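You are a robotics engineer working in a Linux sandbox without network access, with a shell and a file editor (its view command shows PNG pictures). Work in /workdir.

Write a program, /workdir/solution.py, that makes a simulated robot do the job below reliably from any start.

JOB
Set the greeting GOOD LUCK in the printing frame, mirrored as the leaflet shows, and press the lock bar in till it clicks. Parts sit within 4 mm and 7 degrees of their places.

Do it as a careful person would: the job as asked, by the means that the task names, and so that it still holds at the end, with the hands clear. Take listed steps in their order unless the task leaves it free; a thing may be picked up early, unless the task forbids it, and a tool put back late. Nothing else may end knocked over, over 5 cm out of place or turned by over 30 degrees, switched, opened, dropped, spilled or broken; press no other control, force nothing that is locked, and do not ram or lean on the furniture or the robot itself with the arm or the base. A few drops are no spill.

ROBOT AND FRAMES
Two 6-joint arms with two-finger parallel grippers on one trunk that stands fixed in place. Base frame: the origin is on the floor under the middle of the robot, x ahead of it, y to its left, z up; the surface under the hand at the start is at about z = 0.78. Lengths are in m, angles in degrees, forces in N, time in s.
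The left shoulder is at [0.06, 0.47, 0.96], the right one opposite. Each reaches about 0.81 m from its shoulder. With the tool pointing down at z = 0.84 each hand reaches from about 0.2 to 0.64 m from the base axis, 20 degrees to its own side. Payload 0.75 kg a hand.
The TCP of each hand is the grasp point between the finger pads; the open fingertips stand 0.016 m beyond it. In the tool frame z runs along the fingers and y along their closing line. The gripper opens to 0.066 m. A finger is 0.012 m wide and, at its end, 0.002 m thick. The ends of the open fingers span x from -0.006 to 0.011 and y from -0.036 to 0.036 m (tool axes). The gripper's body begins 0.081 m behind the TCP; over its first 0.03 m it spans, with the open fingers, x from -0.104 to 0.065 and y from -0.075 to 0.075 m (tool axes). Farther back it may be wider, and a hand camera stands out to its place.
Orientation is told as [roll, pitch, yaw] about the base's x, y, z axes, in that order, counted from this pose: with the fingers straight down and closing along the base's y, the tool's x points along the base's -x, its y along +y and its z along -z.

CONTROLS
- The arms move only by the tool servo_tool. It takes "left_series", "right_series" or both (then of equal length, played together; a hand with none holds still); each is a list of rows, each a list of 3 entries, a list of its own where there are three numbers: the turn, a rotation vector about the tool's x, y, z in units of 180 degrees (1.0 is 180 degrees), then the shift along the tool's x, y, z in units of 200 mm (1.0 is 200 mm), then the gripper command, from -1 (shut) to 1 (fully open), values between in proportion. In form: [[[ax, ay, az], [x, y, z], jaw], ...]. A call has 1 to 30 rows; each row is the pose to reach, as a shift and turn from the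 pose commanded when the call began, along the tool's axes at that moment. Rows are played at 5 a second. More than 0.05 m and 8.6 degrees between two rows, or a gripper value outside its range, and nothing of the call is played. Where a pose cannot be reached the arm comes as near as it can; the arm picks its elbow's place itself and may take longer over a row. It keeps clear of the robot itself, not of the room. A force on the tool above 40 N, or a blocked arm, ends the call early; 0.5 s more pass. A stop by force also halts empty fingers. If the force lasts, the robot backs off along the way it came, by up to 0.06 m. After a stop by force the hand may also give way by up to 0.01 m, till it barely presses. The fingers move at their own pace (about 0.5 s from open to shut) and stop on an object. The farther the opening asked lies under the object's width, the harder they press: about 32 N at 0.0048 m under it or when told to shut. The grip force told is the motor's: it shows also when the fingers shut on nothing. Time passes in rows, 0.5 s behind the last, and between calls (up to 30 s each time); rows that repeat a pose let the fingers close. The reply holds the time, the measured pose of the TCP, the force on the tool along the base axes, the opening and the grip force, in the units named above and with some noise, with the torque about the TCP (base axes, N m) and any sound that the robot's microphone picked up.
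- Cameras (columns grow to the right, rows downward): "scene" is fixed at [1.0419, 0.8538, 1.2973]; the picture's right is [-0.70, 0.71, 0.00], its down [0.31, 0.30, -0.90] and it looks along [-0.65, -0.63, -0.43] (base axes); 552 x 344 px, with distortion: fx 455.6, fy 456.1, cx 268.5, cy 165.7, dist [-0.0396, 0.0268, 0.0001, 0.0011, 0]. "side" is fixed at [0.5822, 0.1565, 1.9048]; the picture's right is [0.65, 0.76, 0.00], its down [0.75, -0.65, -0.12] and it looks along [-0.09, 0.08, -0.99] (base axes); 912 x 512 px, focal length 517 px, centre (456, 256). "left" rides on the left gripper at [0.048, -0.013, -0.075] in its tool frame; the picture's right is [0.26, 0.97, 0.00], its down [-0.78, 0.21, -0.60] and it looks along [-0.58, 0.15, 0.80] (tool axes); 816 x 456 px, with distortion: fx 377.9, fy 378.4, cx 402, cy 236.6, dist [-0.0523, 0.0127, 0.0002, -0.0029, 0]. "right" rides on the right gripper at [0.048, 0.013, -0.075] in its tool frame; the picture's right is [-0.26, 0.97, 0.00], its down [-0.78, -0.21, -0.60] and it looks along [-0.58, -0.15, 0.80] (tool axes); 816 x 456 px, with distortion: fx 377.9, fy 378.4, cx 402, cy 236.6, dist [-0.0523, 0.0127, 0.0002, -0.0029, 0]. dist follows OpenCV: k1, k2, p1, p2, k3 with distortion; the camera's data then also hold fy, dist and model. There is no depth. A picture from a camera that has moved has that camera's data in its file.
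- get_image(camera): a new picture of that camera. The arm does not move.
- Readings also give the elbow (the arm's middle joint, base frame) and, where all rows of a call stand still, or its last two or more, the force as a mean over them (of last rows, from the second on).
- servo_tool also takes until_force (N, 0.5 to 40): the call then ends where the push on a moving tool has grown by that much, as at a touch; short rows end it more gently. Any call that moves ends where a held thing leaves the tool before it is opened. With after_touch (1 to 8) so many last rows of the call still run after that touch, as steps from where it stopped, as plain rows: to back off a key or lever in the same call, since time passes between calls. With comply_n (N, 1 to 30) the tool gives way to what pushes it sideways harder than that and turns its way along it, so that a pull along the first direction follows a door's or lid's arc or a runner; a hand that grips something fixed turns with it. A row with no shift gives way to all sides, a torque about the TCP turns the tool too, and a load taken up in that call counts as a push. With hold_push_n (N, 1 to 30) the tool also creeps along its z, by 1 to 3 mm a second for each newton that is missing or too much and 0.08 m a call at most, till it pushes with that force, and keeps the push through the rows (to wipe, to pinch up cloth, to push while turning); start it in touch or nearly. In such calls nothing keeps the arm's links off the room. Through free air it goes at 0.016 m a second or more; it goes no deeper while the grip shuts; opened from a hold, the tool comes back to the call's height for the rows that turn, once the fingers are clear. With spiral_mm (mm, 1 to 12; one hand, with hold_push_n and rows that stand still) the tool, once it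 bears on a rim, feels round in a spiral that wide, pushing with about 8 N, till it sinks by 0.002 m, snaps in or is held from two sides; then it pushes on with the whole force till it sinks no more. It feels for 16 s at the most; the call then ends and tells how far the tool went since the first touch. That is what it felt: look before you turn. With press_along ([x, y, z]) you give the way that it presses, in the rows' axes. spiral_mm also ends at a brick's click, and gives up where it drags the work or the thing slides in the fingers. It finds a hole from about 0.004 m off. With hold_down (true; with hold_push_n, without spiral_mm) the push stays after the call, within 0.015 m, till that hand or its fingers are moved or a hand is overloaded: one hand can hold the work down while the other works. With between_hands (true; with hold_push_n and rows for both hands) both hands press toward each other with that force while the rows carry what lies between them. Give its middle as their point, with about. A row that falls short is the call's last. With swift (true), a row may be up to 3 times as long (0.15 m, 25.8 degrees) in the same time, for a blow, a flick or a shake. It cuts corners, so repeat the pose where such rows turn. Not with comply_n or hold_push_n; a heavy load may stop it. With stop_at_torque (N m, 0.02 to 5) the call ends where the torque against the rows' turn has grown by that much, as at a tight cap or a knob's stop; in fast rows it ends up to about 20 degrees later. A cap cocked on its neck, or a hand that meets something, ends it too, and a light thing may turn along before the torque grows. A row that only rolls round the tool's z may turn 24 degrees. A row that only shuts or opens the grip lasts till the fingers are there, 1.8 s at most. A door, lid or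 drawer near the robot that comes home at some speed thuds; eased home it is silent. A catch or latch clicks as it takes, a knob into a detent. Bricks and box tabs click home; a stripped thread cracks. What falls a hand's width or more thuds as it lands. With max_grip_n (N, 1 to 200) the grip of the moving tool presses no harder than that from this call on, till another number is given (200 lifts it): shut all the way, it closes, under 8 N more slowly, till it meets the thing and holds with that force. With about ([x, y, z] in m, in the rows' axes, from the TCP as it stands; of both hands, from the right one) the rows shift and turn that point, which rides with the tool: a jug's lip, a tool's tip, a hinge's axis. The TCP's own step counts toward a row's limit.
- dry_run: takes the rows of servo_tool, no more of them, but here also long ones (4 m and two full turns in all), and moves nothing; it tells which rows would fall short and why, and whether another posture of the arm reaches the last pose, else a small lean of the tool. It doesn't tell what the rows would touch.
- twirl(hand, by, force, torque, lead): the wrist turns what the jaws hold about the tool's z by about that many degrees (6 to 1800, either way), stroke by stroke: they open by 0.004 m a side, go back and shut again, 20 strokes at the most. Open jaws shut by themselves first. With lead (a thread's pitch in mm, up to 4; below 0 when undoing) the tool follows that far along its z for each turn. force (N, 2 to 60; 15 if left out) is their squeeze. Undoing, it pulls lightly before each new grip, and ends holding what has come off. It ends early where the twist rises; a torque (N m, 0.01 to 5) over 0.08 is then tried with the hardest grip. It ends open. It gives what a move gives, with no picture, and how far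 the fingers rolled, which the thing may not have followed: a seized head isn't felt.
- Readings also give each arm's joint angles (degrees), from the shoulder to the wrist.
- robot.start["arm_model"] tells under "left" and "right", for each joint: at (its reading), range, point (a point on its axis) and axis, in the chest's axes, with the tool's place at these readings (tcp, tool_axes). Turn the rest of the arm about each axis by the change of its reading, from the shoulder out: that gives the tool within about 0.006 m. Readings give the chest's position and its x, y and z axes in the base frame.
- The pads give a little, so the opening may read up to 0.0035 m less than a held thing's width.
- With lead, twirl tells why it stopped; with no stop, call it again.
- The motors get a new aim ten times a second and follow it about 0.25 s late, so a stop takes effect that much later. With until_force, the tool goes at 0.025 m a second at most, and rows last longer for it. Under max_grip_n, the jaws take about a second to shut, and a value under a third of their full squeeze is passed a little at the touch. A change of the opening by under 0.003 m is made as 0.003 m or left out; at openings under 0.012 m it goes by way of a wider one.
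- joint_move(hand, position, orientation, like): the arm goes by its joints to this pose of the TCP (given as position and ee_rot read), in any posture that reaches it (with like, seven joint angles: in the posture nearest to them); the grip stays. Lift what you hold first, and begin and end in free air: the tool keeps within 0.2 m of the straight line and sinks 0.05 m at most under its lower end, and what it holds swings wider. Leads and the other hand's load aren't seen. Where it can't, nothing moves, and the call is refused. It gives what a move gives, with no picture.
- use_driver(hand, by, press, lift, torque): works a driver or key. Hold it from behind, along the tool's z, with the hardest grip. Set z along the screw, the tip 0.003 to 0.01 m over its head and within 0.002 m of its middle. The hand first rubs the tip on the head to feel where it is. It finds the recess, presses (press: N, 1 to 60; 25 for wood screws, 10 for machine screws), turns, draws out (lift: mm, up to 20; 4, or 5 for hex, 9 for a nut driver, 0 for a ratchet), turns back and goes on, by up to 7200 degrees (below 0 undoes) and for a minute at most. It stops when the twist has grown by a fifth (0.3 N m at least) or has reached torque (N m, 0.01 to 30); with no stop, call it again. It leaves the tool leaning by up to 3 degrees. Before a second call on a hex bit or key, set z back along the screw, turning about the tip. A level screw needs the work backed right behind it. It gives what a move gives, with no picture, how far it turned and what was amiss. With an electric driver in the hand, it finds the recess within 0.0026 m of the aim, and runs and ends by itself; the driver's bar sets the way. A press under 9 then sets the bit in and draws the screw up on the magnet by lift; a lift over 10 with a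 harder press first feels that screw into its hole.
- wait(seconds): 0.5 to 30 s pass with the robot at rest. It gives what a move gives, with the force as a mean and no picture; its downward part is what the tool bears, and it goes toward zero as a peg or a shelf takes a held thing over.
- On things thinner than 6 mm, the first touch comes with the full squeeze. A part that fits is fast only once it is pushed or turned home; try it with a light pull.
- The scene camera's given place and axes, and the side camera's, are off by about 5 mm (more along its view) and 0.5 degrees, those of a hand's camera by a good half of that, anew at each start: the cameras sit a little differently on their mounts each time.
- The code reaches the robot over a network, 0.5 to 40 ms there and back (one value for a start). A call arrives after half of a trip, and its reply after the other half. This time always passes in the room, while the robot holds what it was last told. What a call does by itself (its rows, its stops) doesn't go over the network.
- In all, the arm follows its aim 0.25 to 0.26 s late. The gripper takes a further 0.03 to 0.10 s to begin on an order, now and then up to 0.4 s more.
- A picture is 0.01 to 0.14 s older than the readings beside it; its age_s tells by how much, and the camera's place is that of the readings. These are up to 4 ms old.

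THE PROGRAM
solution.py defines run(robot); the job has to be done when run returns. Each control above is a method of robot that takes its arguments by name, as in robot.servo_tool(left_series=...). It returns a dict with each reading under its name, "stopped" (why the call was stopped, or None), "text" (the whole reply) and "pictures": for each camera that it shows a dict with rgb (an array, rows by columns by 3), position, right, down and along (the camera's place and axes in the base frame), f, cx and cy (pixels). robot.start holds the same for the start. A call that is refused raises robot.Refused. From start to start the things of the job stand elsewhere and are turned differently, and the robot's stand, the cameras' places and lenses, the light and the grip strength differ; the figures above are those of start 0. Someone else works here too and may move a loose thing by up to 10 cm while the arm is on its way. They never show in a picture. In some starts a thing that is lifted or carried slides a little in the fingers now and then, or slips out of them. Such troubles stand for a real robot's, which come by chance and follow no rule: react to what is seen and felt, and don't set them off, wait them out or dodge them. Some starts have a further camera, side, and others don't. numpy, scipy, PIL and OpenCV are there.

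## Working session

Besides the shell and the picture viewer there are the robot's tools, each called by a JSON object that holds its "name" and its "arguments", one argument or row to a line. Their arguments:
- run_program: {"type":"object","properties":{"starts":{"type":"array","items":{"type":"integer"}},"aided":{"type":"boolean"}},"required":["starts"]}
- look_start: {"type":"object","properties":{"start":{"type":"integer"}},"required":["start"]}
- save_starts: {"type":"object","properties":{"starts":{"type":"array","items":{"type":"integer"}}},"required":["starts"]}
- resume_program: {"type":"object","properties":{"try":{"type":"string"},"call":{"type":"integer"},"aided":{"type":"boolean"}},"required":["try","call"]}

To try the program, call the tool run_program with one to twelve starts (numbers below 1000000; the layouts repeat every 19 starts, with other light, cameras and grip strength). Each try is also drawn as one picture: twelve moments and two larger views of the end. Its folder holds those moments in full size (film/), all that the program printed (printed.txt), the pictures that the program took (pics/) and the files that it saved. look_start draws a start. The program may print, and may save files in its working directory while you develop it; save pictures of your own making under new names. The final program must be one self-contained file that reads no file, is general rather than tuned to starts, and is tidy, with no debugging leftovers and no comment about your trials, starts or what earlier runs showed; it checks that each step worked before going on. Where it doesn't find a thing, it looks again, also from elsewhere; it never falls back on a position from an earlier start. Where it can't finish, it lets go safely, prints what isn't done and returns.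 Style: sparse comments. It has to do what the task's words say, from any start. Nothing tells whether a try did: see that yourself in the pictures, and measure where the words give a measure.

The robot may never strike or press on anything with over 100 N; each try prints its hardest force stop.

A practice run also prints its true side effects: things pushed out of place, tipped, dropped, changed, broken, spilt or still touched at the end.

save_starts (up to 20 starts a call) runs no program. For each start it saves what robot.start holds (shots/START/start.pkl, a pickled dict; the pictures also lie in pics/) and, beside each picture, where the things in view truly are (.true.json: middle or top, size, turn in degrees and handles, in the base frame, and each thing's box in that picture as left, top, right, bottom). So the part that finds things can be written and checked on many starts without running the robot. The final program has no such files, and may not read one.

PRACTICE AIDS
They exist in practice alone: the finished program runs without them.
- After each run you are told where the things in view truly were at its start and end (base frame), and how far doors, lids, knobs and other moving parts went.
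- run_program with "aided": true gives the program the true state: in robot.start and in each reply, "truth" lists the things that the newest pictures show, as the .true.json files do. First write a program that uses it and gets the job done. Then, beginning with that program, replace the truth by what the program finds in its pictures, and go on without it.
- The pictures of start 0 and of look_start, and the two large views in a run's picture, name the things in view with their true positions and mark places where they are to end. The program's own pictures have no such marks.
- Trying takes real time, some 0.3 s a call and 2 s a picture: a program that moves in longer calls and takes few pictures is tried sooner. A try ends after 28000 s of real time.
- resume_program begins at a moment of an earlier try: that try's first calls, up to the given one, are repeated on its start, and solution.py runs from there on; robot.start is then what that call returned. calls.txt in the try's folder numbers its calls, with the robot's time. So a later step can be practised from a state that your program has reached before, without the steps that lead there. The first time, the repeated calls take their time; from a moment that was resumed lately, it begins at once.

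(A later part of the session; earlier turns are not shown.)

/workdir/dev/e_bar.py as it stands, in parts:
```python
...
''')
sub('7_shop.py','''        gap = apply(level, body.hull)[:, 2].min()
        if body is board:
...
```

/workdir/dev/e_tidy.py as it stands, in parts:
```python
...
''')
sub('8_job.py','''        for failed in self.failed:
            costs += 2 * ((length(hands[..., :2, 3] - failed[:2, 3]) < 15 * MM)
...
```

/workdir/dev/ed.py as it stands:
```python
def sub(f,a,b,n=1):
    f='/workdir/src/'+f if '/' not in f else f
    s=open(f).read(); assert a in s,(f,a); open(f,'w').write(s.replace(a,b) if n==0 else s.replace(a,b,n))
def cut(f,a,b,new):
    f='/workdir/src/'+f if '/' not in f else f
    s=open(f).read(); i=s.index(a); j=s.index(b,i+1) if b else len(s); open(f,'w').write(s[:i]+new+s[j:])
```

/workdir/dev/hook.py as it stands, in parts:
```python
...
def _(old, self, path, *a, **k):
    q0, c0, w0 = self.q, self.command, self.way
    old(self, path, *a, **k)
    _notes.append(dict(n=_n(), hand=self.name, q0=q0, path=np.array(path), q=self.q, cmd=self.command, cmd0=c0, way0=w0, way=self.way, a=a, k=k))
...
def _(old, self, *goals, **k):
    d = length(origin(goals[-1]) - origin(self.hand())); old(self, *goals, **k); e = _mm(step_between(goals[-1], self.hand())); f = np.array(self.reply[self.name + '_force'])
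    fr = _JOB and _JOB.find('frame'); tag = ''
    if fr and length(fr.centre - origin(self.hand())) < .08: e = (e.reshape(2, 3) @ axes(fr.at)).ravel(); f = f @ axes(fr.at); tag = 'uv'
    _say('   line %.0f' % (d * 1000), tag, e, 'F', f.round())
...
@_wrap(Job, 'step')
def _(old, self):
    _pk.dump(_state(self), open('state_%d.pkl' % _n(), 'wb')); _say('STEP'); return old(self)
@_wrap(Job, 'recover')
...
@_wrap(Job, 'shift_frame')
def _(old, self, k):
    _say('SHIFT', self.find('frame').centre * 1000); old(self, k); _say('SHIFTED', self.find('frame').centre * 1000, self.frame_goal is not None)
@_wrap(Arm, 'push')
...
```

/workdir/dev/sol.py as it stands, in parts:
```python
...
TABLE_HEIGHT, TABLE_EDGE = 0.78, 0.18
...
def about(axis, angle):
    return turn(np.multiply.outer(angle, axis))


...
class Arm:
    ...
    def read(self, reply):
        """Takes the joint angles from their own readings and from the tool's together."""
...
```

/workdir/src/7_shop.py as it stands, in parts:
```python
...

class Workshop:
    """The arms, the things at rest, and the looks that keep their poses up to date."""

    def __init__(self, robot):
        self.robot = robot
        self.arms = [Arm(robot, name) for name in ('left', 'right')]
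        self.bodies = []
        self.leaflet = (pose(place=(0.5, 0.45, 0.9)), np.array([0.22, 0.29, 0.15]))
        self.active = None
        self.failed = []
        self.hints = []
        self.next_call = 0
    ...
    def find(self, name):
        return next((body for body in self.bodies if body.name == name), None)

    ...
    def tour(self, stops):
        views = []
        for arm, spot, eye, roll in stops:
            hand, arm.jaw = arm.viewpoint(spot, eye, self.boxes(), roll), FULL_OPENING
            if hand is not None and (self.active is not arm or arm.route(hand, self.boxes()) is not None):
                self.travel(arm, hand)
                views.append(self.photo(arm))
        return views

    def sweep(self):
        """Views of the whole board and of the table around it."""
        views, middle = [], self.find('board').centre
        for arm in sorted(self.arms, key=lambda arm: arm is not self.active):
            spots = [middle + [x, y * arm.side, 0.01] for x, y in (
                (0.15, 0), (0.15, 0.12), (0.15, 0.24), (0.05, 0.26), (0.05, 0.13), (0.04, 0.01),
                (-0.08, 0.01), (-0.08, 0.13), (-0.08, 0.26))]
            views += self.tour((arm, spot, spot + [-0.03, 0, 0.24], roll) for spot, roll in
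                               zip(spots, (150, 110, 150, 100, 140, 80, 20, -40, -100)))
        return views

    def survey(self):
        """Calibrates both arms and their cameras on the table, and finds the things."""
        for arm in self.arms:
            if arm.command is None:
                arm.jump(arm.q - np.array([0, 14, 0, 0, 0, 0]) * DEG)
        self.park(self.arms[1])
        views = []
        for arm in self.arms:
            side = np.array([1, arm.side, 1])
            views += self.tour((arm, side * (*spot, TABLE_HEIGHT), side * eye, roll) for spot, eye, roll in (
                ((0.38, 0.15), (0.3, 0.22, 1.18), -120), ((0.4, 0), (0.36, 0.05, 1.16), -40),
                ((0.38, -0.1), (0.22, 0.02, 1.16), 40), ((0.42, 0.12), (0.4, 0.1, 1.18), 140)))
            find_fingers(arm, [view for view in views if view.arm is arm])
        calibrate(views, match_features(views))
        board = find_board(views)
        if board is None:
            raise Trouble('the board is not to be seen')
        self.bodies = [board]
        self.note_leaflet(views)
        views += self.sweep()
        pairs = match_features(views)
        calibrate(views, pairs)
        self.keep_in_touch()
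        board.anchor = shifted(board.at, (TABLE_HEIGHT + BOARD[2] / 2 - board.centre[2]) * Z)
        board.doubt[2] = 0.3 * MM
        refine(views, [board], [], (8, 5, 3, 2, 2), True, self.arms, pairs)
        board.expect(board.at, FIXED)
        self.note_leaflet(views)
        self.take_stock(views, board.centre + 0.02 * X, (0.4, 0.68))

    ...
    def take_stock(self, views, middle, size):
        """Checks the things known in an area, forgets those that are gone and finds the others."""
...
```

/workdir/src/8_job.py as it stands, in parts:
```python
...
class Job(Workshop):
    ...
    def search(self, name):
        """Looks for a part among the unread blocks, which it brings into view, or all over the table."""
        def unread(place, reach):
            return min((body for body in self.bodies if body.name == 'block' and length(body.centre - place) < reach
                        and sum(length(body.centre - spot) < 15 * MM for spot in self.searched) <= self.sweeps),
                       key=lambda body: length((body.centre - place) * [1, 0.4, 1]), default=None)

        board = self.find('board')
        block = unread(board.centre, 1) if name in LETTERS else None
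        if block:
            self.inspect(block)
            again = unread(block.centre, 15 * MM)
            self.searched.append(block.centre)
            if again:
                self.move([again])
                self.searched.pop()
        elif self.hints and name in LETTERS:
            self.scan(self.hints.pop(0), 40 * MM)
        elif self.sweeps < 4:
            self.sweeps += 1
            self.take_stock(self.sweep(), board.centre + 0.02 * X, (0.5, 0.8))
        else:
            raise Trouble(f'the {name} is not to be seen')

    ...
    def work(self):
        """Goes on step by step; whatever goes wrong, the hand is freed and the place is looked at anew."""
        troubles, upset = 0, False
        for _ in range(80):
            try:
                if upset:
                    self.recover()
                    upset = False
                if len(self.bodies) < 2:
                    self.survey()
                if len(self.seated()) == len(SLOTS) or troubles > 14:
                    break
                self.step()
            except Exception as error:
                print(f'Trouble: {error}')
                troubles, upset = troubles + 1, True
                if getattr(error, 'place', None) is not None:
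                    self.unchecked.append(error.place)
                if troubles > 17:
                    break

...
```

```bash
cd /workdir/dev; export OMP_NUM_THREADS=1; python3 - <<'E'
from ed import *
sub('7_shop.py','''

class Workshop:
''','''

def elsewhere(attempt):
    """A shift for the viewpoints of a search: none at first, then another one each time."""
    return 0.04 * bool(attempt) * about(Z, 2.4 * attempt)[:, 0]


class Workshop:
''')
sub('7_shop.py','''    def sweep(self):
        """Views of the whole board and of the table around it."""
        views, middle = [], self.find('board').centre
''','''    def sweep(self, attempt):
        """Views of the whole board and of the table around it."""
        views, middle = [], self.find('board').centre + elsewhere(attempt)
''')
sub('7_shop.py','    def survey(self):','    def survey(self, attempt):')
sub('7_shop.py','''        views = []
        for arm in self.arms:
            side = np.array([1, arm.side, 1])
            views += self.tour((arm, side * (*spot, TABLE_HEIGHT), side * eye, roll) for spot, eye, roll in (
                ((0.38, 0.15), (0.3, 0.22, 1.18), -120), ((0.4, 0), (0.36, 0.05, 1.16), -40),
                ((0.38, -0.1), (0.22, 0.02, 1.16), 40), ((0.42, 0.12), (0.4, 0.1, 1.18), 140)))
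''','''        views, aside = [], elsewhere(attempt)
        stops = (((0.38, 0.15), (0.3, 0.22, 1.18), -120), ((0.4, 0), (0.36, 0.05, 1.16), -40),
                 ((0.38, -0.1), (0.22, 0.02, 1.16), 40), ((0.42, 0.12), (0.4, 0.1, 1.18), 140))
        for arm in self.arms:
            side = np.array([1, arm.side, 1])
            views += self.tour((arm, side * (*spot, TABLE_HEIGHT) + aside, side * eye + aside, roll)
                               for spot, eye, roll in stops)
''')
sub('7_shop.py','        views += self.sweep()\n','        views += self.sweep(attempt)\n')
sub('8_job.py','self.take_stock(self.sweep(), ','self.take_stock(self.sweep(self.sweeps), ')
sub('8_job.py','                    self.survey()\n','                    self.survey(troubles)\n')
s=open('hook.py').read()
s=s.replace("""def _(old, self):
    if not _RESUME: return old(self)""","""def _(old, self, k):
    if not _RESUME: return old(self, k)""")
open('hook.py','w').write(s)
E
cd ..; awk 'length>120' src/*.py; ./build.sh
```

```text
2251 solution.py
```

{"name": "run_program", "arguments": {
  "starts": [112,113,114,115,116,117,118,119,120,121]
}}

```text
start 112: the program ran to its end; ended at 900 s after 410 calls; force stops 0; side effects: none; picture: runs/022_start112/film.png
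truly, at the start (base frame, m): printing frame middle [0.43, -0.059, 0.797], turned -89.0 degrees; letter g block middle [0.304, -0.208, 0.801], turned -78.0 degrees; letter o block middle [0.481, -0.148, 0.801], turned -155.0 degrees; letter o block middle [0.518, 0.189, 0.791], turned 89.0 degrees; letter d block middle [0.427, 0.054, 0.801], turned 1.0 degrees; letter l block middle [0.473, 0.142, 0.801], turned -173.0 degrees; letter u block middle [0.367, 0.029, 0.801], turned 51.0 degrees; letter c block middle [0.49, 0.098, 0.801], turned -104.0 degrees; letter k block middle [0.512, 0.048, 0.798], turned 140.0 degrees; spacer bar middle [0.322, 0.0, 0.797], turned -87.0 degrees; lock bar middle [0.401, -0.186, 0.798], turned 37.0 degrees; project board middle [0.395, -0.06, 0.784], turned -89.0 degrees; letter q block middle [0.332, 0.091, 0.801], turned -97.0 degrees; letter p block middle [0.468, -0.272, 0.801], turned -87.0 degrees; letter t block middle [0.396, 0.093, 0.801], turned -82.0 degrees; paper towel middle [0.67, -0.254, 0.784], its own corners [[0.575, -0.176, 0.785], [0.562, -0.313, 0.784], [0.766, -0.332, 0.785], [0.779, -0.195, 0.787]], 100% lying open
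truly, at the end (base frame, m): printing frame middle [0.432, -0.059, 0.797], turned -89.0 degrees; letter g block middle [0.463, -0.093, 0.806], turned -89.0 degrees; letter o block middle [0.462, -0.069, 0.806], turned 91.0 degrees; letter o block middle [0.462, -0.046, 0.806], turned 91.0 degrees; letter d block middle [0.461, -0.024, 0.806], turned -89.0 degrees; letter l block middle [0.422, -0.095, 0.806], turned -89.0 degrees; letter u block middle [0.421, -0.074, 0.806], turned -89.0 degrees; letter c block middle [0.42, -0.051, 0.806], turned -89.0 degrees; letter k block middle [0.42, -0.026, 0.806], turned -89.0 degrees; spacer bar middle [0.441, -0.059, 0.802], turned -89.0 degrees; lock bar middle [0.398, -0.06, 0.805], turned 91.0 degrees; leaflet middle [0.416, 0.462, 0.913], turned -87.0 degrees; letter p block middle [0.468, -0.272, 0.801], turned -87.0 degrees
GOOD LUCK is set and the lock has clicked.
cpu 169 calls 411 pics 100 1 ['the O was misread']

start 113: the program ran to its end; ended at 732 s after 351 calls; force stops 0; side effects: none; picture: runs/022_start113/film.png
truly, at the start (base frame, m): printing frame middle [0.396, 0.089, 0.797], turned 173.0 degrees; letter g block middle [0.269, -0.097, 0.801], turned -49.0 degrees; letter o block middle [0.452, -0.012, 0.801], turned 16.0 degrees; letter o block middle [0.401, 0.266, 0.801], turned 58.0 degrees; letter d block middle [0.374, 0.192, 0.801], turned -4.0 degrees; letter l block middle [0.485, 0.279, 0.793], turned -79.0 degrees; letter u block middle [0.415, 0.313, 0.801], turned -86.0 degrees; letter c block middle [0.326, 0.344, 0.801], turned -5.0 degrees; letter k block middle [0.254, -0.044, 0.801], turned -59.0 degrees; spacer bar middle [0.268, 0.17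, 0.797], turned 79.0 degrees; lock bar middle [0.339, -0.164, 0.796], turned 81.0 degrees; letter p block middle [0.415, -0.113, 0.801], turned -88.0 degrees; project board middle [0.347, 0.1, 0.784], turned -90.0 degrees; letter q block middle [0.287, 0.253, 0.801], turned -98.0 degrees; letter t block middle [0.351, 0.253, 0.801], turned -83.0 degrees; paper towel middle [0.62, -0.104, 0.784], its own corners [[0.525, -0.026, 0.785], [0.512, -0.163, 0.784], [0.716, -0.182, 0.785], [0.729, -0.045, 0.787]], 100% lying open
truly, at the end (base frame, m): printing frame middle [0.395, 0.088, 0.797], turned 173.0 degrees; letter g block middle [0.358, 0.062, 0.806], turned 173.0 degrees; letter o block middle [0.38, 0.06, 0.806], turned -7.0 degrees; letter o block middle [0.403, 0.057, 0.806], turned 173.0 degrees; letter d block middle [0.426, 0.054, 0.806], turned 173.0 degrees; letter l block middle [0.361, 0.104, 0.806], turned 173.0 degrees; letter u block middle [0.383, 0.101, 0.806], turned 173.0 degrees; letter c block middle [0.405, 0.098, 0.806], turned 173.0 degrees; letter k block middle [0.429, 0.095, 0.806], turned 173.0 degrees; spacer bar middle [0.394, 0.079, 0.802], turned 173.0 degrees; lock bar middle [0.4, 0.122, 0.805], turned -7.0 degrees; letter q block middle [0.287, 0.253, 0.801], turned -98.0 degrees; leaflet middle [0.377, 0.599, 0.913], turned -93.0 degrees; letter t block middle [0.351, 0.253, 0.801], turned -83.0 degrees
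truly, parts that move: spray button slides from 0 (shut) to 6 (open) mm: -0 at the start, -0 to -0 on the way, -0 at the end
GOOD LUCK is set and the lock has clicked.
cpu 135 calls 352 pics 85 0 []

start 114: the program ran to its end; ended at 4693 s after 1920 calls; force stops 0; side effects: none; picture: runs/022_start114/film.png
truly, at the start (base frame, m): printing frame middle [0.382, 0.0, 0.797], turned -90.0 degrees; letter g block middle [0.265, -0.238, 0.801], turned 112.0 degrees; letter o block middle [0.364, -0.151, 0.801], turned 165.0 degrees; letter o block middle [0.266, 0.006, 0.801], turned 129.0 degrees; letter d block middle [0.486, 0.024, 0.791], turned 0.0 degrees; letter l block middle [0.278, 0.08, 0.801], turned -152.0 degrees; letter u block middle [0.366, 0.117, 0.801], turned -89.0 degrees; letter c block middle [0.344, 0.232, 0.801], turned 72.0 degrees; letter k block middle [0.277, -0.111, 0.801], turned -147.0 degrees; spacer bar middle [0.473, 0.104, 0.788], turned 93.0 degrees; lock bar middle [0.462, -0.092, 0.797], turned 178.0 degrees; letter t block middle [0.351, 0.153, 0.801], turned -83.0 degrees; letter q block middle [0.287, 0.153, 0.801], turned -98.0 degrees; letter p block middle [0.415, -0.213, 0.801], turned -88.0 degrees; project board middle [0.347, 0.0, 0.784], turned -90.0 degrees; card offcut middle [0.566, 0.137, 0.783], its own corners [[0.578, 0.181, 0.783], [0.522, 0.125, 0.783], [0.554, 0.093, 0.783], [0.61, 0.15, 0.783]], 100% lying open
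truly, at the end (base frame, m): printing frame middle [0.384, -0.001, 0.797], turned -90.0 degrees; letter g block middle [0.414, -0.036, 0.806], turned -90.0 degrees; letter o block middle [0.414, -0.013, 0.806], turned -90.0 degrees; letter o block middle [0.414, 0.01, 0.806], turned 90.0 degrees; letter d block middle [0.414, 0.032, 0.806], turned -90.0 degrees; letter l block middle [0.373, -0.037, 0.806], turned -90.0 degrees; letter u block middle [0.373, -0.015, 0.806], turned -90.0 degrees; letter c block middle [0.373, 0.007, 0.806], turned -90.0 degrees; letter k block middle [0.373, 0.031, 0.806], turned -90.0 degrees; spacer bar middle [0.393, -0.002, 0.802], turned 90.0 degrees; lock bar middle [0.35, -0.001, 0.805], turned -90.0 degrees; leaflet middle [0.352, 0.508, 0.913], turned -93.0 degrees; letter q block middle [0.287, 0.153, 0.801], turned -98.0 degrees; letter t block middle [0.351, 0.153, 0.801], turned -83.0 degrees; letter p block middle [0.415, -0.213, 0.801], turned -88.0 degrees
GOOD LUCK is set and the lock has clicked.
cpu 725 calls 1921 pics 562 3 ['the grasp of the block failed', 'the right arm was stopped: stopped in ro']

start 115: the program ran to its end; ended at 833 s after 384 calls; force stops 0; side effects: none; picture: runs/022_start115/film.png
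truly, at the start (base frame, m): printing frame middle [0.432, 0.0, 0.797], turned -90.0 degrees; letter g block middle [0.518, -0.166, 0.797], turned 122.0 degrees; letter o block middle [0.313, 0.01, 0.801], turned -39.0 degrees; letter o block middle [0.38, 0.215, 0.801], turned 51.0 degrees; letter d block middle [0.486, -0.282, 0.791], turned -75.0 degrees; letter l block middle [0.327, 0.278, 0.79], turned 64.0 degrees; letter u block middle [0.449, 0.149, 0.801], turned 67.0 degrees; letter c block middle [0.311, 0.069, 0.801], turned -16.0 degrees; letter k block middle [0.314, -0.089, 0.801], turned -42.0 degrees; spacer bar middle [0.355, 0.112, 0.797], turned -3.0 degrees; lock bar middle [0.422, -0.096, 0.798], turned -1.0 degrees; letter q block middle [0.337, 0.153, 0.801], turned -98.0 degrees; letter t block middle [0.401, 0.153, 0.801], turned -83.0 degrees; project board middle [0.397, 0.0, 0.784], turned -90.0 degrees; letter p block middle [0.465, -0.213, 0.801], turned -88.0 degrees; card offcut middle [0.616, 0.137, 0.783], its own corners [[0.628, 0.181, 0.783], [0.572, 0.125, 0.783], [0.604, 0.093, 0.783], [0.66, 0.15, 0.783]], 100% lying open
truly, at the end (base frame, m): printing frame middle [0.442, -0.005, 0.797], turned -93.0 degrees; letter g block middle [0.471, -0.04, 0.806], turned -93.0 degrees; letter o block middle [0.473, 0.006, 0.806], turned -93.0 degrees; letter o block middle [0.472, -0.017, 0.806], turned -93.0 degrees; letter d block middle [0.474, 0.028, 0.806], turned -93.0 degrees; letter l block middle [0.429, -0.04, 0.806], turned -92.0 degrees; letter u block middle [0.43, -0.018, 0.806], turned -93.0 degrees; letter c block middle [0.431, 0.005, 0.806], turned -93.0 degrees; letter k block middle [0.432, 0.028, 0.806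], turned -93.0 degrees; spacer bar middle [0.452, -0.006, 0.802], turned 87.0 degrees; lock bar middle [0.409, -0.003, 0.805], turned 88.0 degrees; leaflet middle [0.431, 0.528, 0.913], turned -91.0 degrees; letter q block middle [0.337, 0.153, 0.801], turned -98.0 degrees; letter t block middle [0.401, 0.153, 0.801], turned -83.0 degrees; letter p block middle [0.465, -0.213, 0.801], turned -88.0 degrees
GOOD LUCK is set and the lock has clicked.
cpu 146 calls 385 pics 93 0 []

start 116: the program ran to its end; ended at 988 s after 455 calls; force stops 0; side effects: none; picture: runs/022_start116/film.png
truly, at the start (base frame, m): printing frame middle [0.475, -0.008, 0.797], turned 113.0 degrees; letter g block middle [0.583, -0.124, 0.793], turned 103.0 degrees; letter o block middle [0.538, 0.112, 0.801], turned 107.0 degrees; letter o block middle [0.412, 0.147, 0.801], turned -107.0 degrees; letter d block middle [0.463, -0.132, 0.801], turned 86.0 degrees; letter l block middle [0.496, 0.122, 0.801], turned -101.0 degrees; letter u block middle [0.47, 0.251, 0.801], turned 120.0 degrees; letter c block middle [0.563, 0.253, 0.797], turned 134.0 degrees; letter k block middle [0.373, -0.014, 0.801], turned -71.0 degrees; spacer bar middle [0.369, 0.099, 0.797], turned -88.0 degrees; lock bar middle [0.433, -0.177, 0.798], turned 168.0 degrees; leaflet middle [0.454, 0.553, 0.913], turned -84.0 degrees; letter p block middle [0.508, -0.177, 0.801], turned -88.0 degrees; project board middle [0.441, 0.037, 0.784], turned -90.0 degrees; letter q block middle [0.382, 0.19, 0.801], turned -98.0 degrees; letter t block middle [0.446, 0.19, 0.801], turned -83.0 degrees
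truly, at the end (base frame, m): printing frame middle [0.446, -0.043, 0.797], turned 90.0 degrees; letter g block middle [0.416, -0.009, 0.806], turned 90.0 degrees; letter o block middle [0.416, -0.054, 0.806], turned 90.0 degrees; letter o block middle [0.416, -0.031, 0.806], turned -90.0 degrees; letter d block middle [0.416, -0.077, 0.806], turned 90.0 degrees; letter l block middle [0.457, -0.007, 0.806], turned 90.0 degrees; letter u block middle [0.457, -0.029, 0.806], turned 90.0 degrees; letter c block middle [0.457, -0.051, 0.806], turned 90.0 degrees; letter k block middle [0.457, -0.075, 0.806], turned 90.0 degrees; spacer bar middle [0.436, -0.042, 0.802], turned -90.0 degrees; lock bar middle [0.48, -0.043, 0.805], turned 90.0 degrees; leaflet middle [0.454, 0.553, 0.913], turned -84.0 degrees; letter q block middle [0.382, 0.19, 0.801], turned -98.0 degrees; letter t block middle [0.446, 0.19, 0.801], turned -83.0 degrees
truly, parts that move: spray button slides from 0 (shut) to 6 (open) mm: -0 at the start, -0 to -0 on the way, -0 at the end
GOOD LUCK is set and the lock has clicked.
cpu 169 calls 456 pics 109 1 ['the U is not where it was']

start 117: the program ran to its end; ended at 974 s after 449 calls; force stops 0; side effects: none; picture: runs/022_start117/film.png
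truly, at the start (base frame, m): printing frame middle [0.487, 0.032, 0.797], turned -91.0 degrees; letter g block middle [0.556, -0.056, 0.801], turned 6.0 degrees; letter o block middle [0.342, -0.139, 0.801], turned 102.0 degrees; letter o block middle [0.383, 0.24, 0.801], turned -124.0 degrees; letter d block middle [0.376, -0.02, 0.801], turned -116.0 degrees; letter l block middle [0.318, 0.164, 0.79], turned 143.0 degrees; letter u block middle [0.586, 0.026, 0.792], turned -9.0 degrees; letter c block middle [0.492, 0.247, 0.801], turned -146.0 degrees; letter k block middle [0.384, -0.143, 0.801], turned 168.0 degrees; spacer bar middle [0.381, 0.096, 0.797], turned -89.0 degrees; lock bar middle [0.433, -0.187, 0.798], turned 166.0 degrees; letter q block middle [0.395, 0.187, 0.801], turned -99.0 degrees; letter t block middle [0.459, 0.185, 0.801], turned -84.0 degrees; project board middle [0.452, 0.032, 0.784], turned -91.0 degrees; letter p block middle [0.516, -0.182, 0.801], turned -89.0 degrees
truly, at the end (base frame, m): printing frame middle [0.467, 0.066, 0.797], turned -80.0 degrees; letter g block middle [0.503, 0.038, 0.806], turned -80.0 degrees; letter o block middle [0.495, 0.083, 0.806], turned 100.0 degrees; letter o block middle [0.499, 0.06, 0.806], turned 100.0 degrees; letter d block middle [0.491, 0.105, 0.806], turned -80.0 degrees; letter l block middle [0.462, 0.029, 0.806], turned -80.0 degrees; letter u block middle [0.459, 0.05, 0.806], turned -80.0 degrees; letter c block middle [0.454, 0.072, 0.806], turned -80.0 degrees; letter k block middle [0.45, 0.096, 0.806], turned -80.0 degrees; spacer bar middle [0.477, 0.067, 0.802], turned 100.0 degrees; lock bar middle [0.434, 0.06, 0.805], turned 100.0 degrees; leaflet middle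 [0.457, 0.536, 0.913], turned -94.0 degrees; letter q block middle [0.395, 0.187, 0.801], turned -99.0 degrees; letter t block middle [0.459, 0.185, 0.801], turned -84.0 degrees
truly, parts that move: heat tool switch slides from 0 (shut) to 12 (open) mm: -0 at the start, -0 to -0 on the way, -0 at the end
GOOD LUCK is set and the lock has clicked.
cpu 193 calls 450 pics 111 1 ['the U is not where it was']

start 118: the program ran to its end; ended at 630 s after 322 calls; force stops 0; side effects: none; picture: runs/022_start118/film.png
truly, at the start (base frame, m): printing frame middle [0.46, 0.135, 0.797], turned -18.0 degrees; letter g block middle [0.33, -0.156, 0.801], turned 40.0 degrees; letter o block middle [0.35, -0.002, 0.801], turned 65.0 degrees; letter o block middle [0.39, 0.29, 0.801], turned 28.0 degrees; letter d block middle [0.262, -0.148, 0.801], turned -32.0 degrees; letter l block middle [0.26, 0.264, 0.801], turned 92.0 degrees; letter u block middle [0.436, 0.029, 0.801], turned -37.0 degrees; letter c block middle [0.258, 0.142, 0.801], turned 25.0 degrees; letter k block middle [0.366, -0.078, 0.801], turned -115.0 degrees; spacer bar middle [0.3, 0.196, 0.797], turned -25.0 degrees; lock bar middle [0.304, 0.091, 0.798], turned 96.0 degrees; letter t block middle [0.371, 0.244, 0.801], turned -87.0 degrees; letter q block middle [0.307, 0.249, 0.801], turned -102.0 degrees; project board middle [0.356, 0.092, 0.784], turned -94.0 degrees; card offcut middle [0.566, 0.237, 0.783], its own corners [[0.578, 0.281, 0.783], [0.522, 0.225, 0.783], [0.554, 0.193, 0.783], [0.61, 0.25, 0.783]], 100% lying open; letter p block middle [0.41, -0.125, 0.801], turned -92.0 degrees
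truly, at the end (base frame, m): printing frame middle [0.435, 0.148, 0.797], turned -18.0 degrees; letter g block middle [0.477, 0.167, 0.806], turned -18.0 degrees; letter o block middle [0.433, 0.18, 0.806], turned -18.0 degrees; letter o block middle [0.455, 0.174, 0.806], turned 162.0 degrees; letter d block middle [0.411, 0.187, 0.806], turned -18.0 degrees; letter l block middle [0.466, 0.127, 0.806], turned -18.0 degrees; letter u block middle [0.445, 0.133, 0.806], turned -18.0 degrees; letter c block middle [0.423, 0.14, 0.806], turned -18.0 degrees; letter k block middle [0.401, 0.147, 0.806], turned -18.0 degrees; spacer bar middle [0.438, 0.157, 0.802], turned -18.0 degrees; lock bar middle [0.425, 0.116, 0.805], turned -18.0 degrees; letter q block middle [0.307, 0.249, 0.801], turned -102.0 degrees; leaflet middle [0.381, 0.598, 0.913], turned -88.0 degrees; letter t block middle [0.371, 0.244, 0.801], turned -87.0 degrees
GOOD LUCK is set and the lock has clicked.
cpu 127 calls 323 pics 79 0 []

start 119: the program ran to its end; ended at 1014 s after 474 calls; force stops 0; side effects: none; picture: runs/022_start119/film.png
truly, at the start (base frame, m): printing frame middle [0.511, -0.089, 0.797], turned -48.0 degrees; letter g block middle [0.585, -0.277, 0.793], turned -80.0 degrees; letter o block middle [0.402, -0.27, 0.801], turned -119.0 degrees; letter o block middle [0.477, 0.06, 0.801], turned -175.0 degrees; letter d block middle [0.572, 0.06, 0.796], turned -119.0 degrees; letter l block middle [0.44, 0.196, 0.801], turned 94.0 degrees; letter u block middle [0.54, 0.115, 0.801], turned 121.0 degrees; letter c block middle [0.58, 0.174, 0.793], turned -109.0 degrees; letter k block middle [0.516, 0.039, 0.801], turned 85.0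 degrees; spacer bar middle [0.387, -0.009, 0.797], turned 70.0 degrees; lock bar middle [0.346, -0.123, 0.798], turned -111.0 degrees; letter q block middle [0.387, 0.103, 0.801], turned -98.0 degrees; letter t block middle [0.451, 0.103, 0.801], turned -83.0 degrees; project board middle [0.447, -0.05, 0.784], turned -90.0 degrees; letter p block middle [0.515, -0.263, 0.801], turned -88.0 degrees; leaflet middle [0.448, 0.434, 0.913], turned -91.0 degrees
truly, at the end (base frame, m): printing frame middle [0.475, -0.111, 0.797], turned -25.0 degrees; letter g block middle [0.519, -0.098, 0.806], turned -25.0 degrees; letter o block middle [0.477, -0.079, 0.806], turned -25.0 degrees; letter o block middle [0.498, -0.088, 0.806], turned 155.0 degrees; letter d block middle [0.457, -0.069, 0.806], turned -25.0 degrees; letter l block middle [0.503, -0.136, 0.806], turned -25.0 degrees; letter u block middle [0.483, -0.127, 0.806], turned -25.0 degrees; letter c block middle [0.463, -0.117, 0.806], turned -25.0 degrees; letter k block middle [0.441, -0.107, 0.806], turned -25.0 degrees; spacer bar middle [0.479, -0.102, 0.802], turned -25.0 degrees; lock bar middle [0.461, -0.141, 0.805], turned -25.0 degrees; leaflet middle [0.448, 0.434, 0.913], turned -91.0 degrees
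truly, parts that move: heat tool switch slides from 0 (shut) to 12 (open) mm: -0 at the start, -0 to -0 on the way, -0 at the end
GOOD LUCK is set and the lock has clicked.
cpu 175 calls 475 pics 114 0 []

start 120: the program ran to its end; ended at 950 s after 454 calls; force stops 0; side effects: none; picture: runs/022_start120/film.png
truly, at the start (base frame, m): printing frame middle [0.413, 0.021, 0.797], turned 5.0 degrees; letter g block middle [0.474, -0.222, 0.791], turned 148.0 degrees; letter o block middle [0.305, -0.037, 0.801], turned 75.0 degrees; letter o block middle [0.408, 0.272, 0.801], turned 115.0 degrees; letter d block middle [0.468, 0.124, 0.801], turned 24.0 degrees; letter l block middle [0.298, 0.26, 0.801], turned 71.0 degrees; letter u block middle [0.421, 0.151, 0.801], turned 103.0 degrees; letter c block middle [0.359, 0.292, 0.801], turned -22.0 degrees; letter k block middle [0.472, -0.102, 0.801], turned 148.0 degrees; spacer bar middle [0.33, 0.138, 0.797], turned -68.0 degrees; lock bar middle [0.319, -0.195, 0.797], turned 139.0 degrees; letter q block middle [0.337, 0.212, 0.801], turned -98.0 degrees; letter t block middle [0.401, 0.212, 0.801], turned -83.0 degrees; letter p block middle [0.463, -0.155, 0.801], turned -88.0 degrees; project board middle [0.396, 0.059, 0.784], turned -90.0 degrees; card offcut middle [0.616, 0.187, 0.783], its own corners [[0.628, 0.231, 0.783], [0.572, 0.175, 0.783], [0.604, 0.143, 0.783], [0.66, 0.2, 0.783]], 100% lying open
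truly, at the end (base frame, m): printing frame middle [0.413, 0.022, 0.797], turned 5.0 degrees; letter g block middle [0.444, 0.055, 0.806], turned 5.0 degrees; letter o block middle [0.398, 0.051, 0.806], turned 5.0 degrees; letter o block middle [0.421, 0.053, 0.806], turned 5.0 degrees; letter d block middle [0.376, 0.049, 0.806], turned 5.0 degrees; letter l block middle [0.45, 0.014, 0.806], turned 5.0 degrees; letter u block middle [0.428, 0.012, 0.806], turned 5.0 degrees; letter c block middle [0.405, 0.01, 0.806], turned 5.0 degrees; letter k block middle [0.382, 0.007, 0.806], turned 5.0 degrees; spacer bar middle [0.412, 0.031, 0.802], turned -175.0 degrees; lock bar middle [0.416, -0.012, 0.805], turned -175.0 degrees; leaflet middle [0.414, 0.54, 0.913], turned -91.0 degrees; letter q block middle [0.337, 0.212, 0.801], turned -98.0 degrees; letter t block middle [0.401, 0.212, 0.801], turned -83.0 degrees
GOOD LUCK is set and the lock has clicked.
cpu 202 calls 455 pics 119 2 ['the right arm was stopped: out of reach', 'the G is not where it was']

start 121: the program ran to its end; ended at 593 s after 290 calls; force stops 0; side effects: none; picture: runs/022_start121/film.png
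truly, at the start (base frame, m): printing frame middle [0.385, 0.056, 0.797], turned -90.0 degrees; letter g block middle [0.367, -0.055, 0.801], turned 110.0 degrees; letter o block middle [0.452, -0.096, 0.801], turned -90.0 degrees; letter o block middle [0.439, 0.156, 0.801], turned -159.0 degrees; letter d block middle [0.451, -0.034, 0.801], turned 91.0 degrees; letter l block middle [0.254, 0.28, 0.801], turned -5.0 degrees; letter u block middle [0.256, 0.166, 0.801], turned 75.0 degrees; letter c block middle [0.335, 0.302, 0.801], turned -62.0 degrees; letter k block middle [0.293, -0.141, 0.801], turned 53.0 degrees; spacer bar middle [0.458, 0.25, 0.797], turned 98.0 degrees; lock bar middle [0.29, 0.047, 0.798], turned 89.0 degrees; letter t block middle [0.353, 0.209, 0.801], turned -83.0 degrees; letter p block middle [0.419, -0.156, 0.801], turned -88.0 degrees; letter q block middle [0.289, 0.209, 0.801], turned -98.0 degrees; project board middle [0.35, 0.056, 0.784], turned -90.0 degrees; card offcut middle [0.566, 0.237, 0.783], its own corners [[0.578, 0.281, 0.783], [0.522, 0.225, 0.783], [0.554, 0.193, 0.783], [0.61, 0.25, 0.783]], 100% lying open
truly, at the end (base frame, m): printing frame middle [0.388, 0.054, 0.797], turned -89.0 degrees; letter g block middle [0.419, 0.02, 0.806], turned -89.0 degrees; letter o block middle [0.418, 0.067, 0.806], turned -89.0 degrees; letter o block middle [0.418, 0.043, 0.806], turned 91.0 degrees; letter d block middle [0.417, 0.089, 0.806], turned -89.0 degrees; letter l block middle [0.377, 0.017, 0.806], turned -89.0 degrees; letter u block middle [0.377, 0.039, 0.806], turned -89.0 degrees; letter c block middle [0.377, 0.062, 0.806], turned -89.0 degrees; letter k block middle [0.376, 0.086, 0.806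], turned -89.0 degrees; spacer bar middle [0.397, 0.054, 0.802], turned 91.0 degrees; lock bar middle [0.354, 0.053, 0.805], turned 91.0 degrees; leaflet middle [0.33, 0.592, 0.913], turned -89.0 degrees; letter q block middle [0.289, 0.209, 0.801], turned -98.0 degrees; letter t block middle [0.353, 0.209, 0.801], turned -83.0 degrees; letter p block middle [0.419, -0.157, 0.801], turned -88.0 degrees
GOOD LUCK is set and the lock has clicked.
cpu 119 calls 291 pics 71 0 []
```

```bash
cd /workdir/dev; grep -E 'stock|plan|TROUBLE|SHIFT|RECOVER' ../runs/022_start114/trace.txt | awk '{ if ($3=="stock") print $1,$2,$3,$5,$6; else print }' | sed 's/  */ /g' | cut -c1-130 | head -150; grep stock ../runs/022_start114/trace.txt | head -1
```

```text
67 182 stock 26 @364,5,200
 67 182 plan 0.0s G right axis 1 lean 8 -> 8 [ 265.7 -234.5 799.4] -> [409.6 -28.2 804.8] SLOT
 86 227 plan 0.0s O right axis 1 lean 8 -> 8 [ 363.1 -146.3 799.5] -> [409.3 -5.5 804.4] SLOT
 107 267 plan 0.0s O left axis 1 lean 8 -> 8 [261.8 9.5 799.6] -> [409.1 17. 804.4] SLOT
137 328 stock 5 @482,32,40
 137 328 plan 2.3s block left axis 2 lean 16 -> 15 [482.7 31.9 791.1] -> [263.9 3.9 799.8] stage
162 375 stock 5 @264,5,40
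174 409 stock 5 @263,6,40
 174 409 plan 1.1s block left axis 1 lean 45 -> 45 [262.6 5.9 799.6] -> [259.9 223.8 801.5] stage
200 466 stock 5 @260,224,40
245 600 stock 18 @364,5,250
259 651 stock 5 @256,223,40
 259 651 plan 1.1s block left axis 0 lean 45 -> 45 [256.2 222.7 800.9] -> [410.6 186.6 799.7] stage
284 703 stock 5 @410,187,40
297 742 stock 5 @410,186,40
 297 742 plan 3.0s block left axis 1 lean 1 -> 1 [409.5 186. 799.7] -> [410.6 186.6 800.5] stage
324 804 stock 5 @411,187,40
337 841 stock 5 @411,187,40
 337 841 plan 3.0s block left axis 1 lean 1 -> 1 [411.5 186.1 801.9] -> [410.6 186.6 800.5] stage
362 891 stock 5 @410,186,40
374 928 stock 5 @410,185,40
 374 928 plan 3.1s block left axis 1 lean 1 -> 1 [409.4 185.2 800.1] -> [410.6 186.6 800.3] stage
403 992 stock 5 @411,187,40
416 1030 stock 5 @411,187,40
 416 1030 plan 3.2s block left axis 1 lean 1 -> 1 [410.4 187. 799.9] -> [410.6 186.6 801.2] stage
443 1092 stock 5 @413,186,40
456 1130 stock 5 @412,187,40
 456 1130 plan 3.6s block left axis 1 lean 1 -> 1 [411.6 186.7 799.8] -> [410.6 186.6 800.1] stage
483 1193 stock 5 @411,186,40
496 1231 stock 5 @411,187,40
 496 1231 plan 3.1s block left axis 1 lean 1 -> 1 [410.6 187.2 799.8] -> [410.6 186.6 800.7] stage
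523 1292 stock 5 @412,186,40
536 1330 stock 5 @411,186,40
 536 1330 plan 3.5s block left axis 1 lean 1 -> 1 [411.2 185.7 800. ] -> [410.6 186.6 800.8] stage
563 1392 stock 5 @412,187,40
576 1429 stock 5 @411,188,40
 576 1429 plan 3.2s block left axis 1 lean 1 -> 1 [410.4 188. 799.9] -> [410.6 186.6 800. ] stage
603 1491 stock 5 @411,187,40
616 1528 stock 5 @411,186,40
 616 1528 plan 2.3s block left axis 1 lean 1 -> 1 [411.5 185.6 800.1] -> [410.6 186.6 800.2] stage
643 1589 stock 5 @410,187,40
655 1621 stock 5 @410,187,40
 655 1621 plan 2.5s block left axis 1 lean 1 -> 1 [409.5 187. 799.8] -> [410.6 186.6 801.1] stage
684 1689 stock 5 @413,186,40
696 1721 stock 5 @414,186,40
 696 1721 plan 2.4s block left axis 1 lean 1 -> 1 [413.7 185.8 800.5] -> [410.6 186.6 800.5] stage
723 1787 stock 5 @410,186,40
735 1819 stock 5 @411,187,40
 735 1819 plan 2.3s block left axis 1 lean 1 -> 1 [410.5 187.1 799.6] -> [410.6 186.6 801.4] stage
763 1886 stock 5 @413,187,40
775 1917 stock 5 @412,187,40
 775 1917 plan 3.1s block left axis 1 lean 1 -> 1 [412.4 186.4 800.5] -> [410.6 186.6 800.1] stage
803 1986 stock 5 @410,187,40
815 2017 stock 5 @412,188,40
 815 2017 plan 2.4s block left axis 1 lean 1 -> 1 [409.9 187.1 799.9] -> [410.6 186.6 800.1] stage
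843 2084 stock 5 @411,187,40
855 2115 stock 5 @412,186,40
 855 2115 plan 3.0s block left axis 1 lean 1 -> 1 [411.5 186. 800.1] -> [410.6 186.6 800.3] stage
883 2183 stock 5 @410,187,40
895 2213 stock 5 @409,187,40
 895 2213 plan 2.8s block left axis 1 lean 1 -> 1 [409.4 186.8 799.8] -> [410.6 186.6 800.7] stage
923 2281 stock 5 @412,186,40
935 2312 stock 5 @412,185,40
 935 2312 plan 3.0s block left axis 1 lean 1 -> 1 [412.2 185.1 800. ] -> [410.6 186.6 801.1] stage
965 2382 stock 5 @411,187,40
977 2413 stock 5 @410,188,40
 977 2413 plan 2.8s block left axis 1 lean 1 -> 1 [409.7 188.9 800. ] -> [410.6 186.6 800. ] stage
1007 2483 stock 5 @411,186,40
1019 2514 stock 5 @410,186,40
1019 2514 plan 2.6s block left axis 1 lean 1 -> 1 [410.3 185.4 800.1] -> [410.6 186.6 800.3] stage
1047 2582 stock 5 @411,187,40
1059 2613 stock 5 @410,188,40
1059 2613 plan 3.0s block left axis 1 lean 1 -> 1 [410.3 187.5 799.8] -> [410.6 186.6 800.7] stage
1087 2681 stock 5 @412,186,40
1099 2711 stock 5 @411,186,40
1099 2711 plan 2.7s block left axis 1 lean 1 -> 1 [410.9 185.9 800.1] -> [410.6 186.6 801. ] stage
1128 2780 stock 5 @411,187,40
1140 2812 stock 5 @411,188,40
1140 2812 plan 3.3s block left axis 1 lean 1 -> 1 [410.9 188.1 800. ] -> [410.6 186.6 800. ] stage
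1171 2886 stock 5 @413,186,40
1182 2919 stock 5 @410,185,40
1182 2919 plan 3.5s block left axis 1 lean 1 -> 1 [411.9 185.4 799.7] -> [410.6 186.6 800.2] stage
1212 2993 stock 5 @411,187,40
1224 3024 stock 5 @411,187,40
1224 3024 plan 3.1s block left axis 1 lean 1 -> 1 [410.8 186.8 799.9] -> [410.6 186.6 800.3] stage
1252 3094 stock 5 @412,185,40
1264 3124 stock 5 @411,185,40
1264 3124 plan 2.7s block left axis 1 lean 1 -> 1 [411.3 185.1 800.1] -> [410.6 186.6 800.3] stage
1293 3194 stock 5 @411,186,40
1305 3224 stock 5 @410,186,40
1305 3224 plan 2.9s block left axis 1 lean 1 -> 1 [410.1 186.2 799.8] -> [410.6 186.6 801. ] stage
1335 3294 stock 5 @412,185,40
1346 3325 stock 5 @411,185,40
1346 3325 plan 2.3s block left axis 1 lean 1 -> 1 [411.1 184.3 800.1] -> [410.6 186.6 800.6] stage
1355 3349 TROUBLE the grasp of the block failed 
1355 3349 RECOVER [[411. 184.6 800.5]]
1370 3389 stock 5 @411,185,120
1382 3422 stock 5 @414,181,40
1382 3422 plan 2.5s block left axis 2 lean 1 -> 1 [414.3 181.5 800.2] -> [412.1 106.6 799.3] stage
1408 3490 stock 5 @411,107,40
1419 3522 stock 5 @411,107,40
1419 3522 plan 2.8s block left axis 1 lean 1 -> 1 [411.2 106.7 799.9] -> [412.1 106.6 799.8] stage
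1446 3592 stock 5 @412,107,40
1457 3626 stock 5 @412,106,40
1457 3626 plan 2.9s block left axis 0 lean 1 -> 1 [412.5 106.1 800. ] -> [412.1 106.6 799.9] stage
1484 3696 stock 5 @412,107,40
1495 3727 stock 5 @412,107,40
1495 3727 plan 3.1s block left axis 1 lean 1 -> 1 [412.5 107.2 800. ] -> [412.1 106.6 800. ] stage
1522 3797 stock 5 @412,105,40
1533 3830 stock 5 @413,105,40
1533 3830 plan 3.1s block left axis 0 lean 1 -> 1 [413.1 104.6 800. ] -> [412.1 106.6 800. ] stage
1561 3902 stock 5 @411,107,40
1572 3934 stock 5 @412,107,40
1572 3934 plan 2.6s block left axis 1 lean 1 -> 1 [412.1 107. 800.1] -> [411.3 146.6 800. ] stage
1600 4008 stock 5 @412,147,40
1612 4043 stock 5 @412,146,40
1612 4043 plan 2.8s block left axis 1 lean 1 -> 1 [411.7 146.1 799.9] -> [412.1 106.6 800.1] stage
1637 4104 stock 5 @412,107,40
1648 4136 stock 5 @413,108,40
1648 4136 plan 3.3s block left axis 0 lean 1 -> 1 [412.6 108. 799.9] -> [412.1 106.6 800. ] stage
1675 4208 stock 5 @413,106,40
1675 4208 plan 7.5s D left axis 2 lean 1 -> 1 [414.8 105.6 801. ] -> [379.9 226. 799.8] stage
1690 4247 plan 3.0s D left axis 1 lean 45 -> 45 [380.5 225.4 799.8] -> [412.1 106.6 799.5] stage
1704 4274 plan 0.0s D left axis 1 lean 1 -> 1 [412.3 106. 799.6] -> [409.3 39.2 804.4] SLOT
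1721 4301 plan 0.0s spacer left axis 1 lean 8 -> 8 [468.2 112.1 788.3] -> [388.7 5.5 801.8] SLOT
1751 4342 plan 0.0s L left axis 1 lean 8 -> 8 [271.6 84. 799.5] -> [370.3 -30.4 804.5] SLOT
1769 4367 plan 0.0s U left axis 1 lean 8 -> 7 [360.7 123.8 799.5] -> [370.1 -8.8 804.5] SLOT
1787 4393 plan 0.0s C left axis 1 lean 15 -> 15 [336.3 238.4 799.6] -> [369.7 14.1 804.5] SLOT
1807 4429 plan 0.0s K right axis 1 lean 8 -> 8 [ 274.4 -107.4 799.5] -> [369.6 36.9 804.5] SLOT
1828 4476 plan 4.7s lock right axis 2 lean 1 -> 8 [461.4 -90.5 797.7] -> [ 396.1 -113.7 797.9] stage
1836 4505 TROUBLE the right arm was stopped: stopped in row 25 (right hand): the held thing left the tool; the commanded pose is n
1836 4505 RECOVER [[ 422.2 -101.5 826.5]]
1851 4544 stock 5 @422,-102,120
1851 4544 plan 0.8s lock right axis 0 lean 37 -> 53 [429.5 -97.5 798. ] -> [ 316.8 -155.2 794.5] stage
1867 4584 plan 0.1s lock right axis 0 lean 1 -> 1 [ 316.7 -155.7 794.4] -> [349.1 6. 799.3] SLOT
1874 4599 TROUBLE the right arm was stopped: stopped in row 6 (right hand): the held thing left the tool; the commanded pose is no
1874 4599 RECOVER [[ 315.5 -154.2 834.1]]
1890 4643 stock 5 @316,-154,120
1890 4643 plan 0.1s lock right axis 0 lean 1 -> 1 [ 316.3 -155.1 794.5] -> [348.5 6. 799.4] SLOT
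  67   182 stock 42s 26 @364,5,200 board(344,5,5 T0) frame(379,6,14 T0) spacer(468,112,9 T2) lock(461,-90,18 T90) O(363,-146,20 T0) O(262,10,20 T0) G(266,-234,19 T0) K(276,-107,20 T0) L(273,84,20 T0) T(344,158,20 T0) Q(281,158,20 T0) U(360,123,20 T0) P(415,-207,20 T0) C(336,238,20 T0) block(482,32,11 T3)
```

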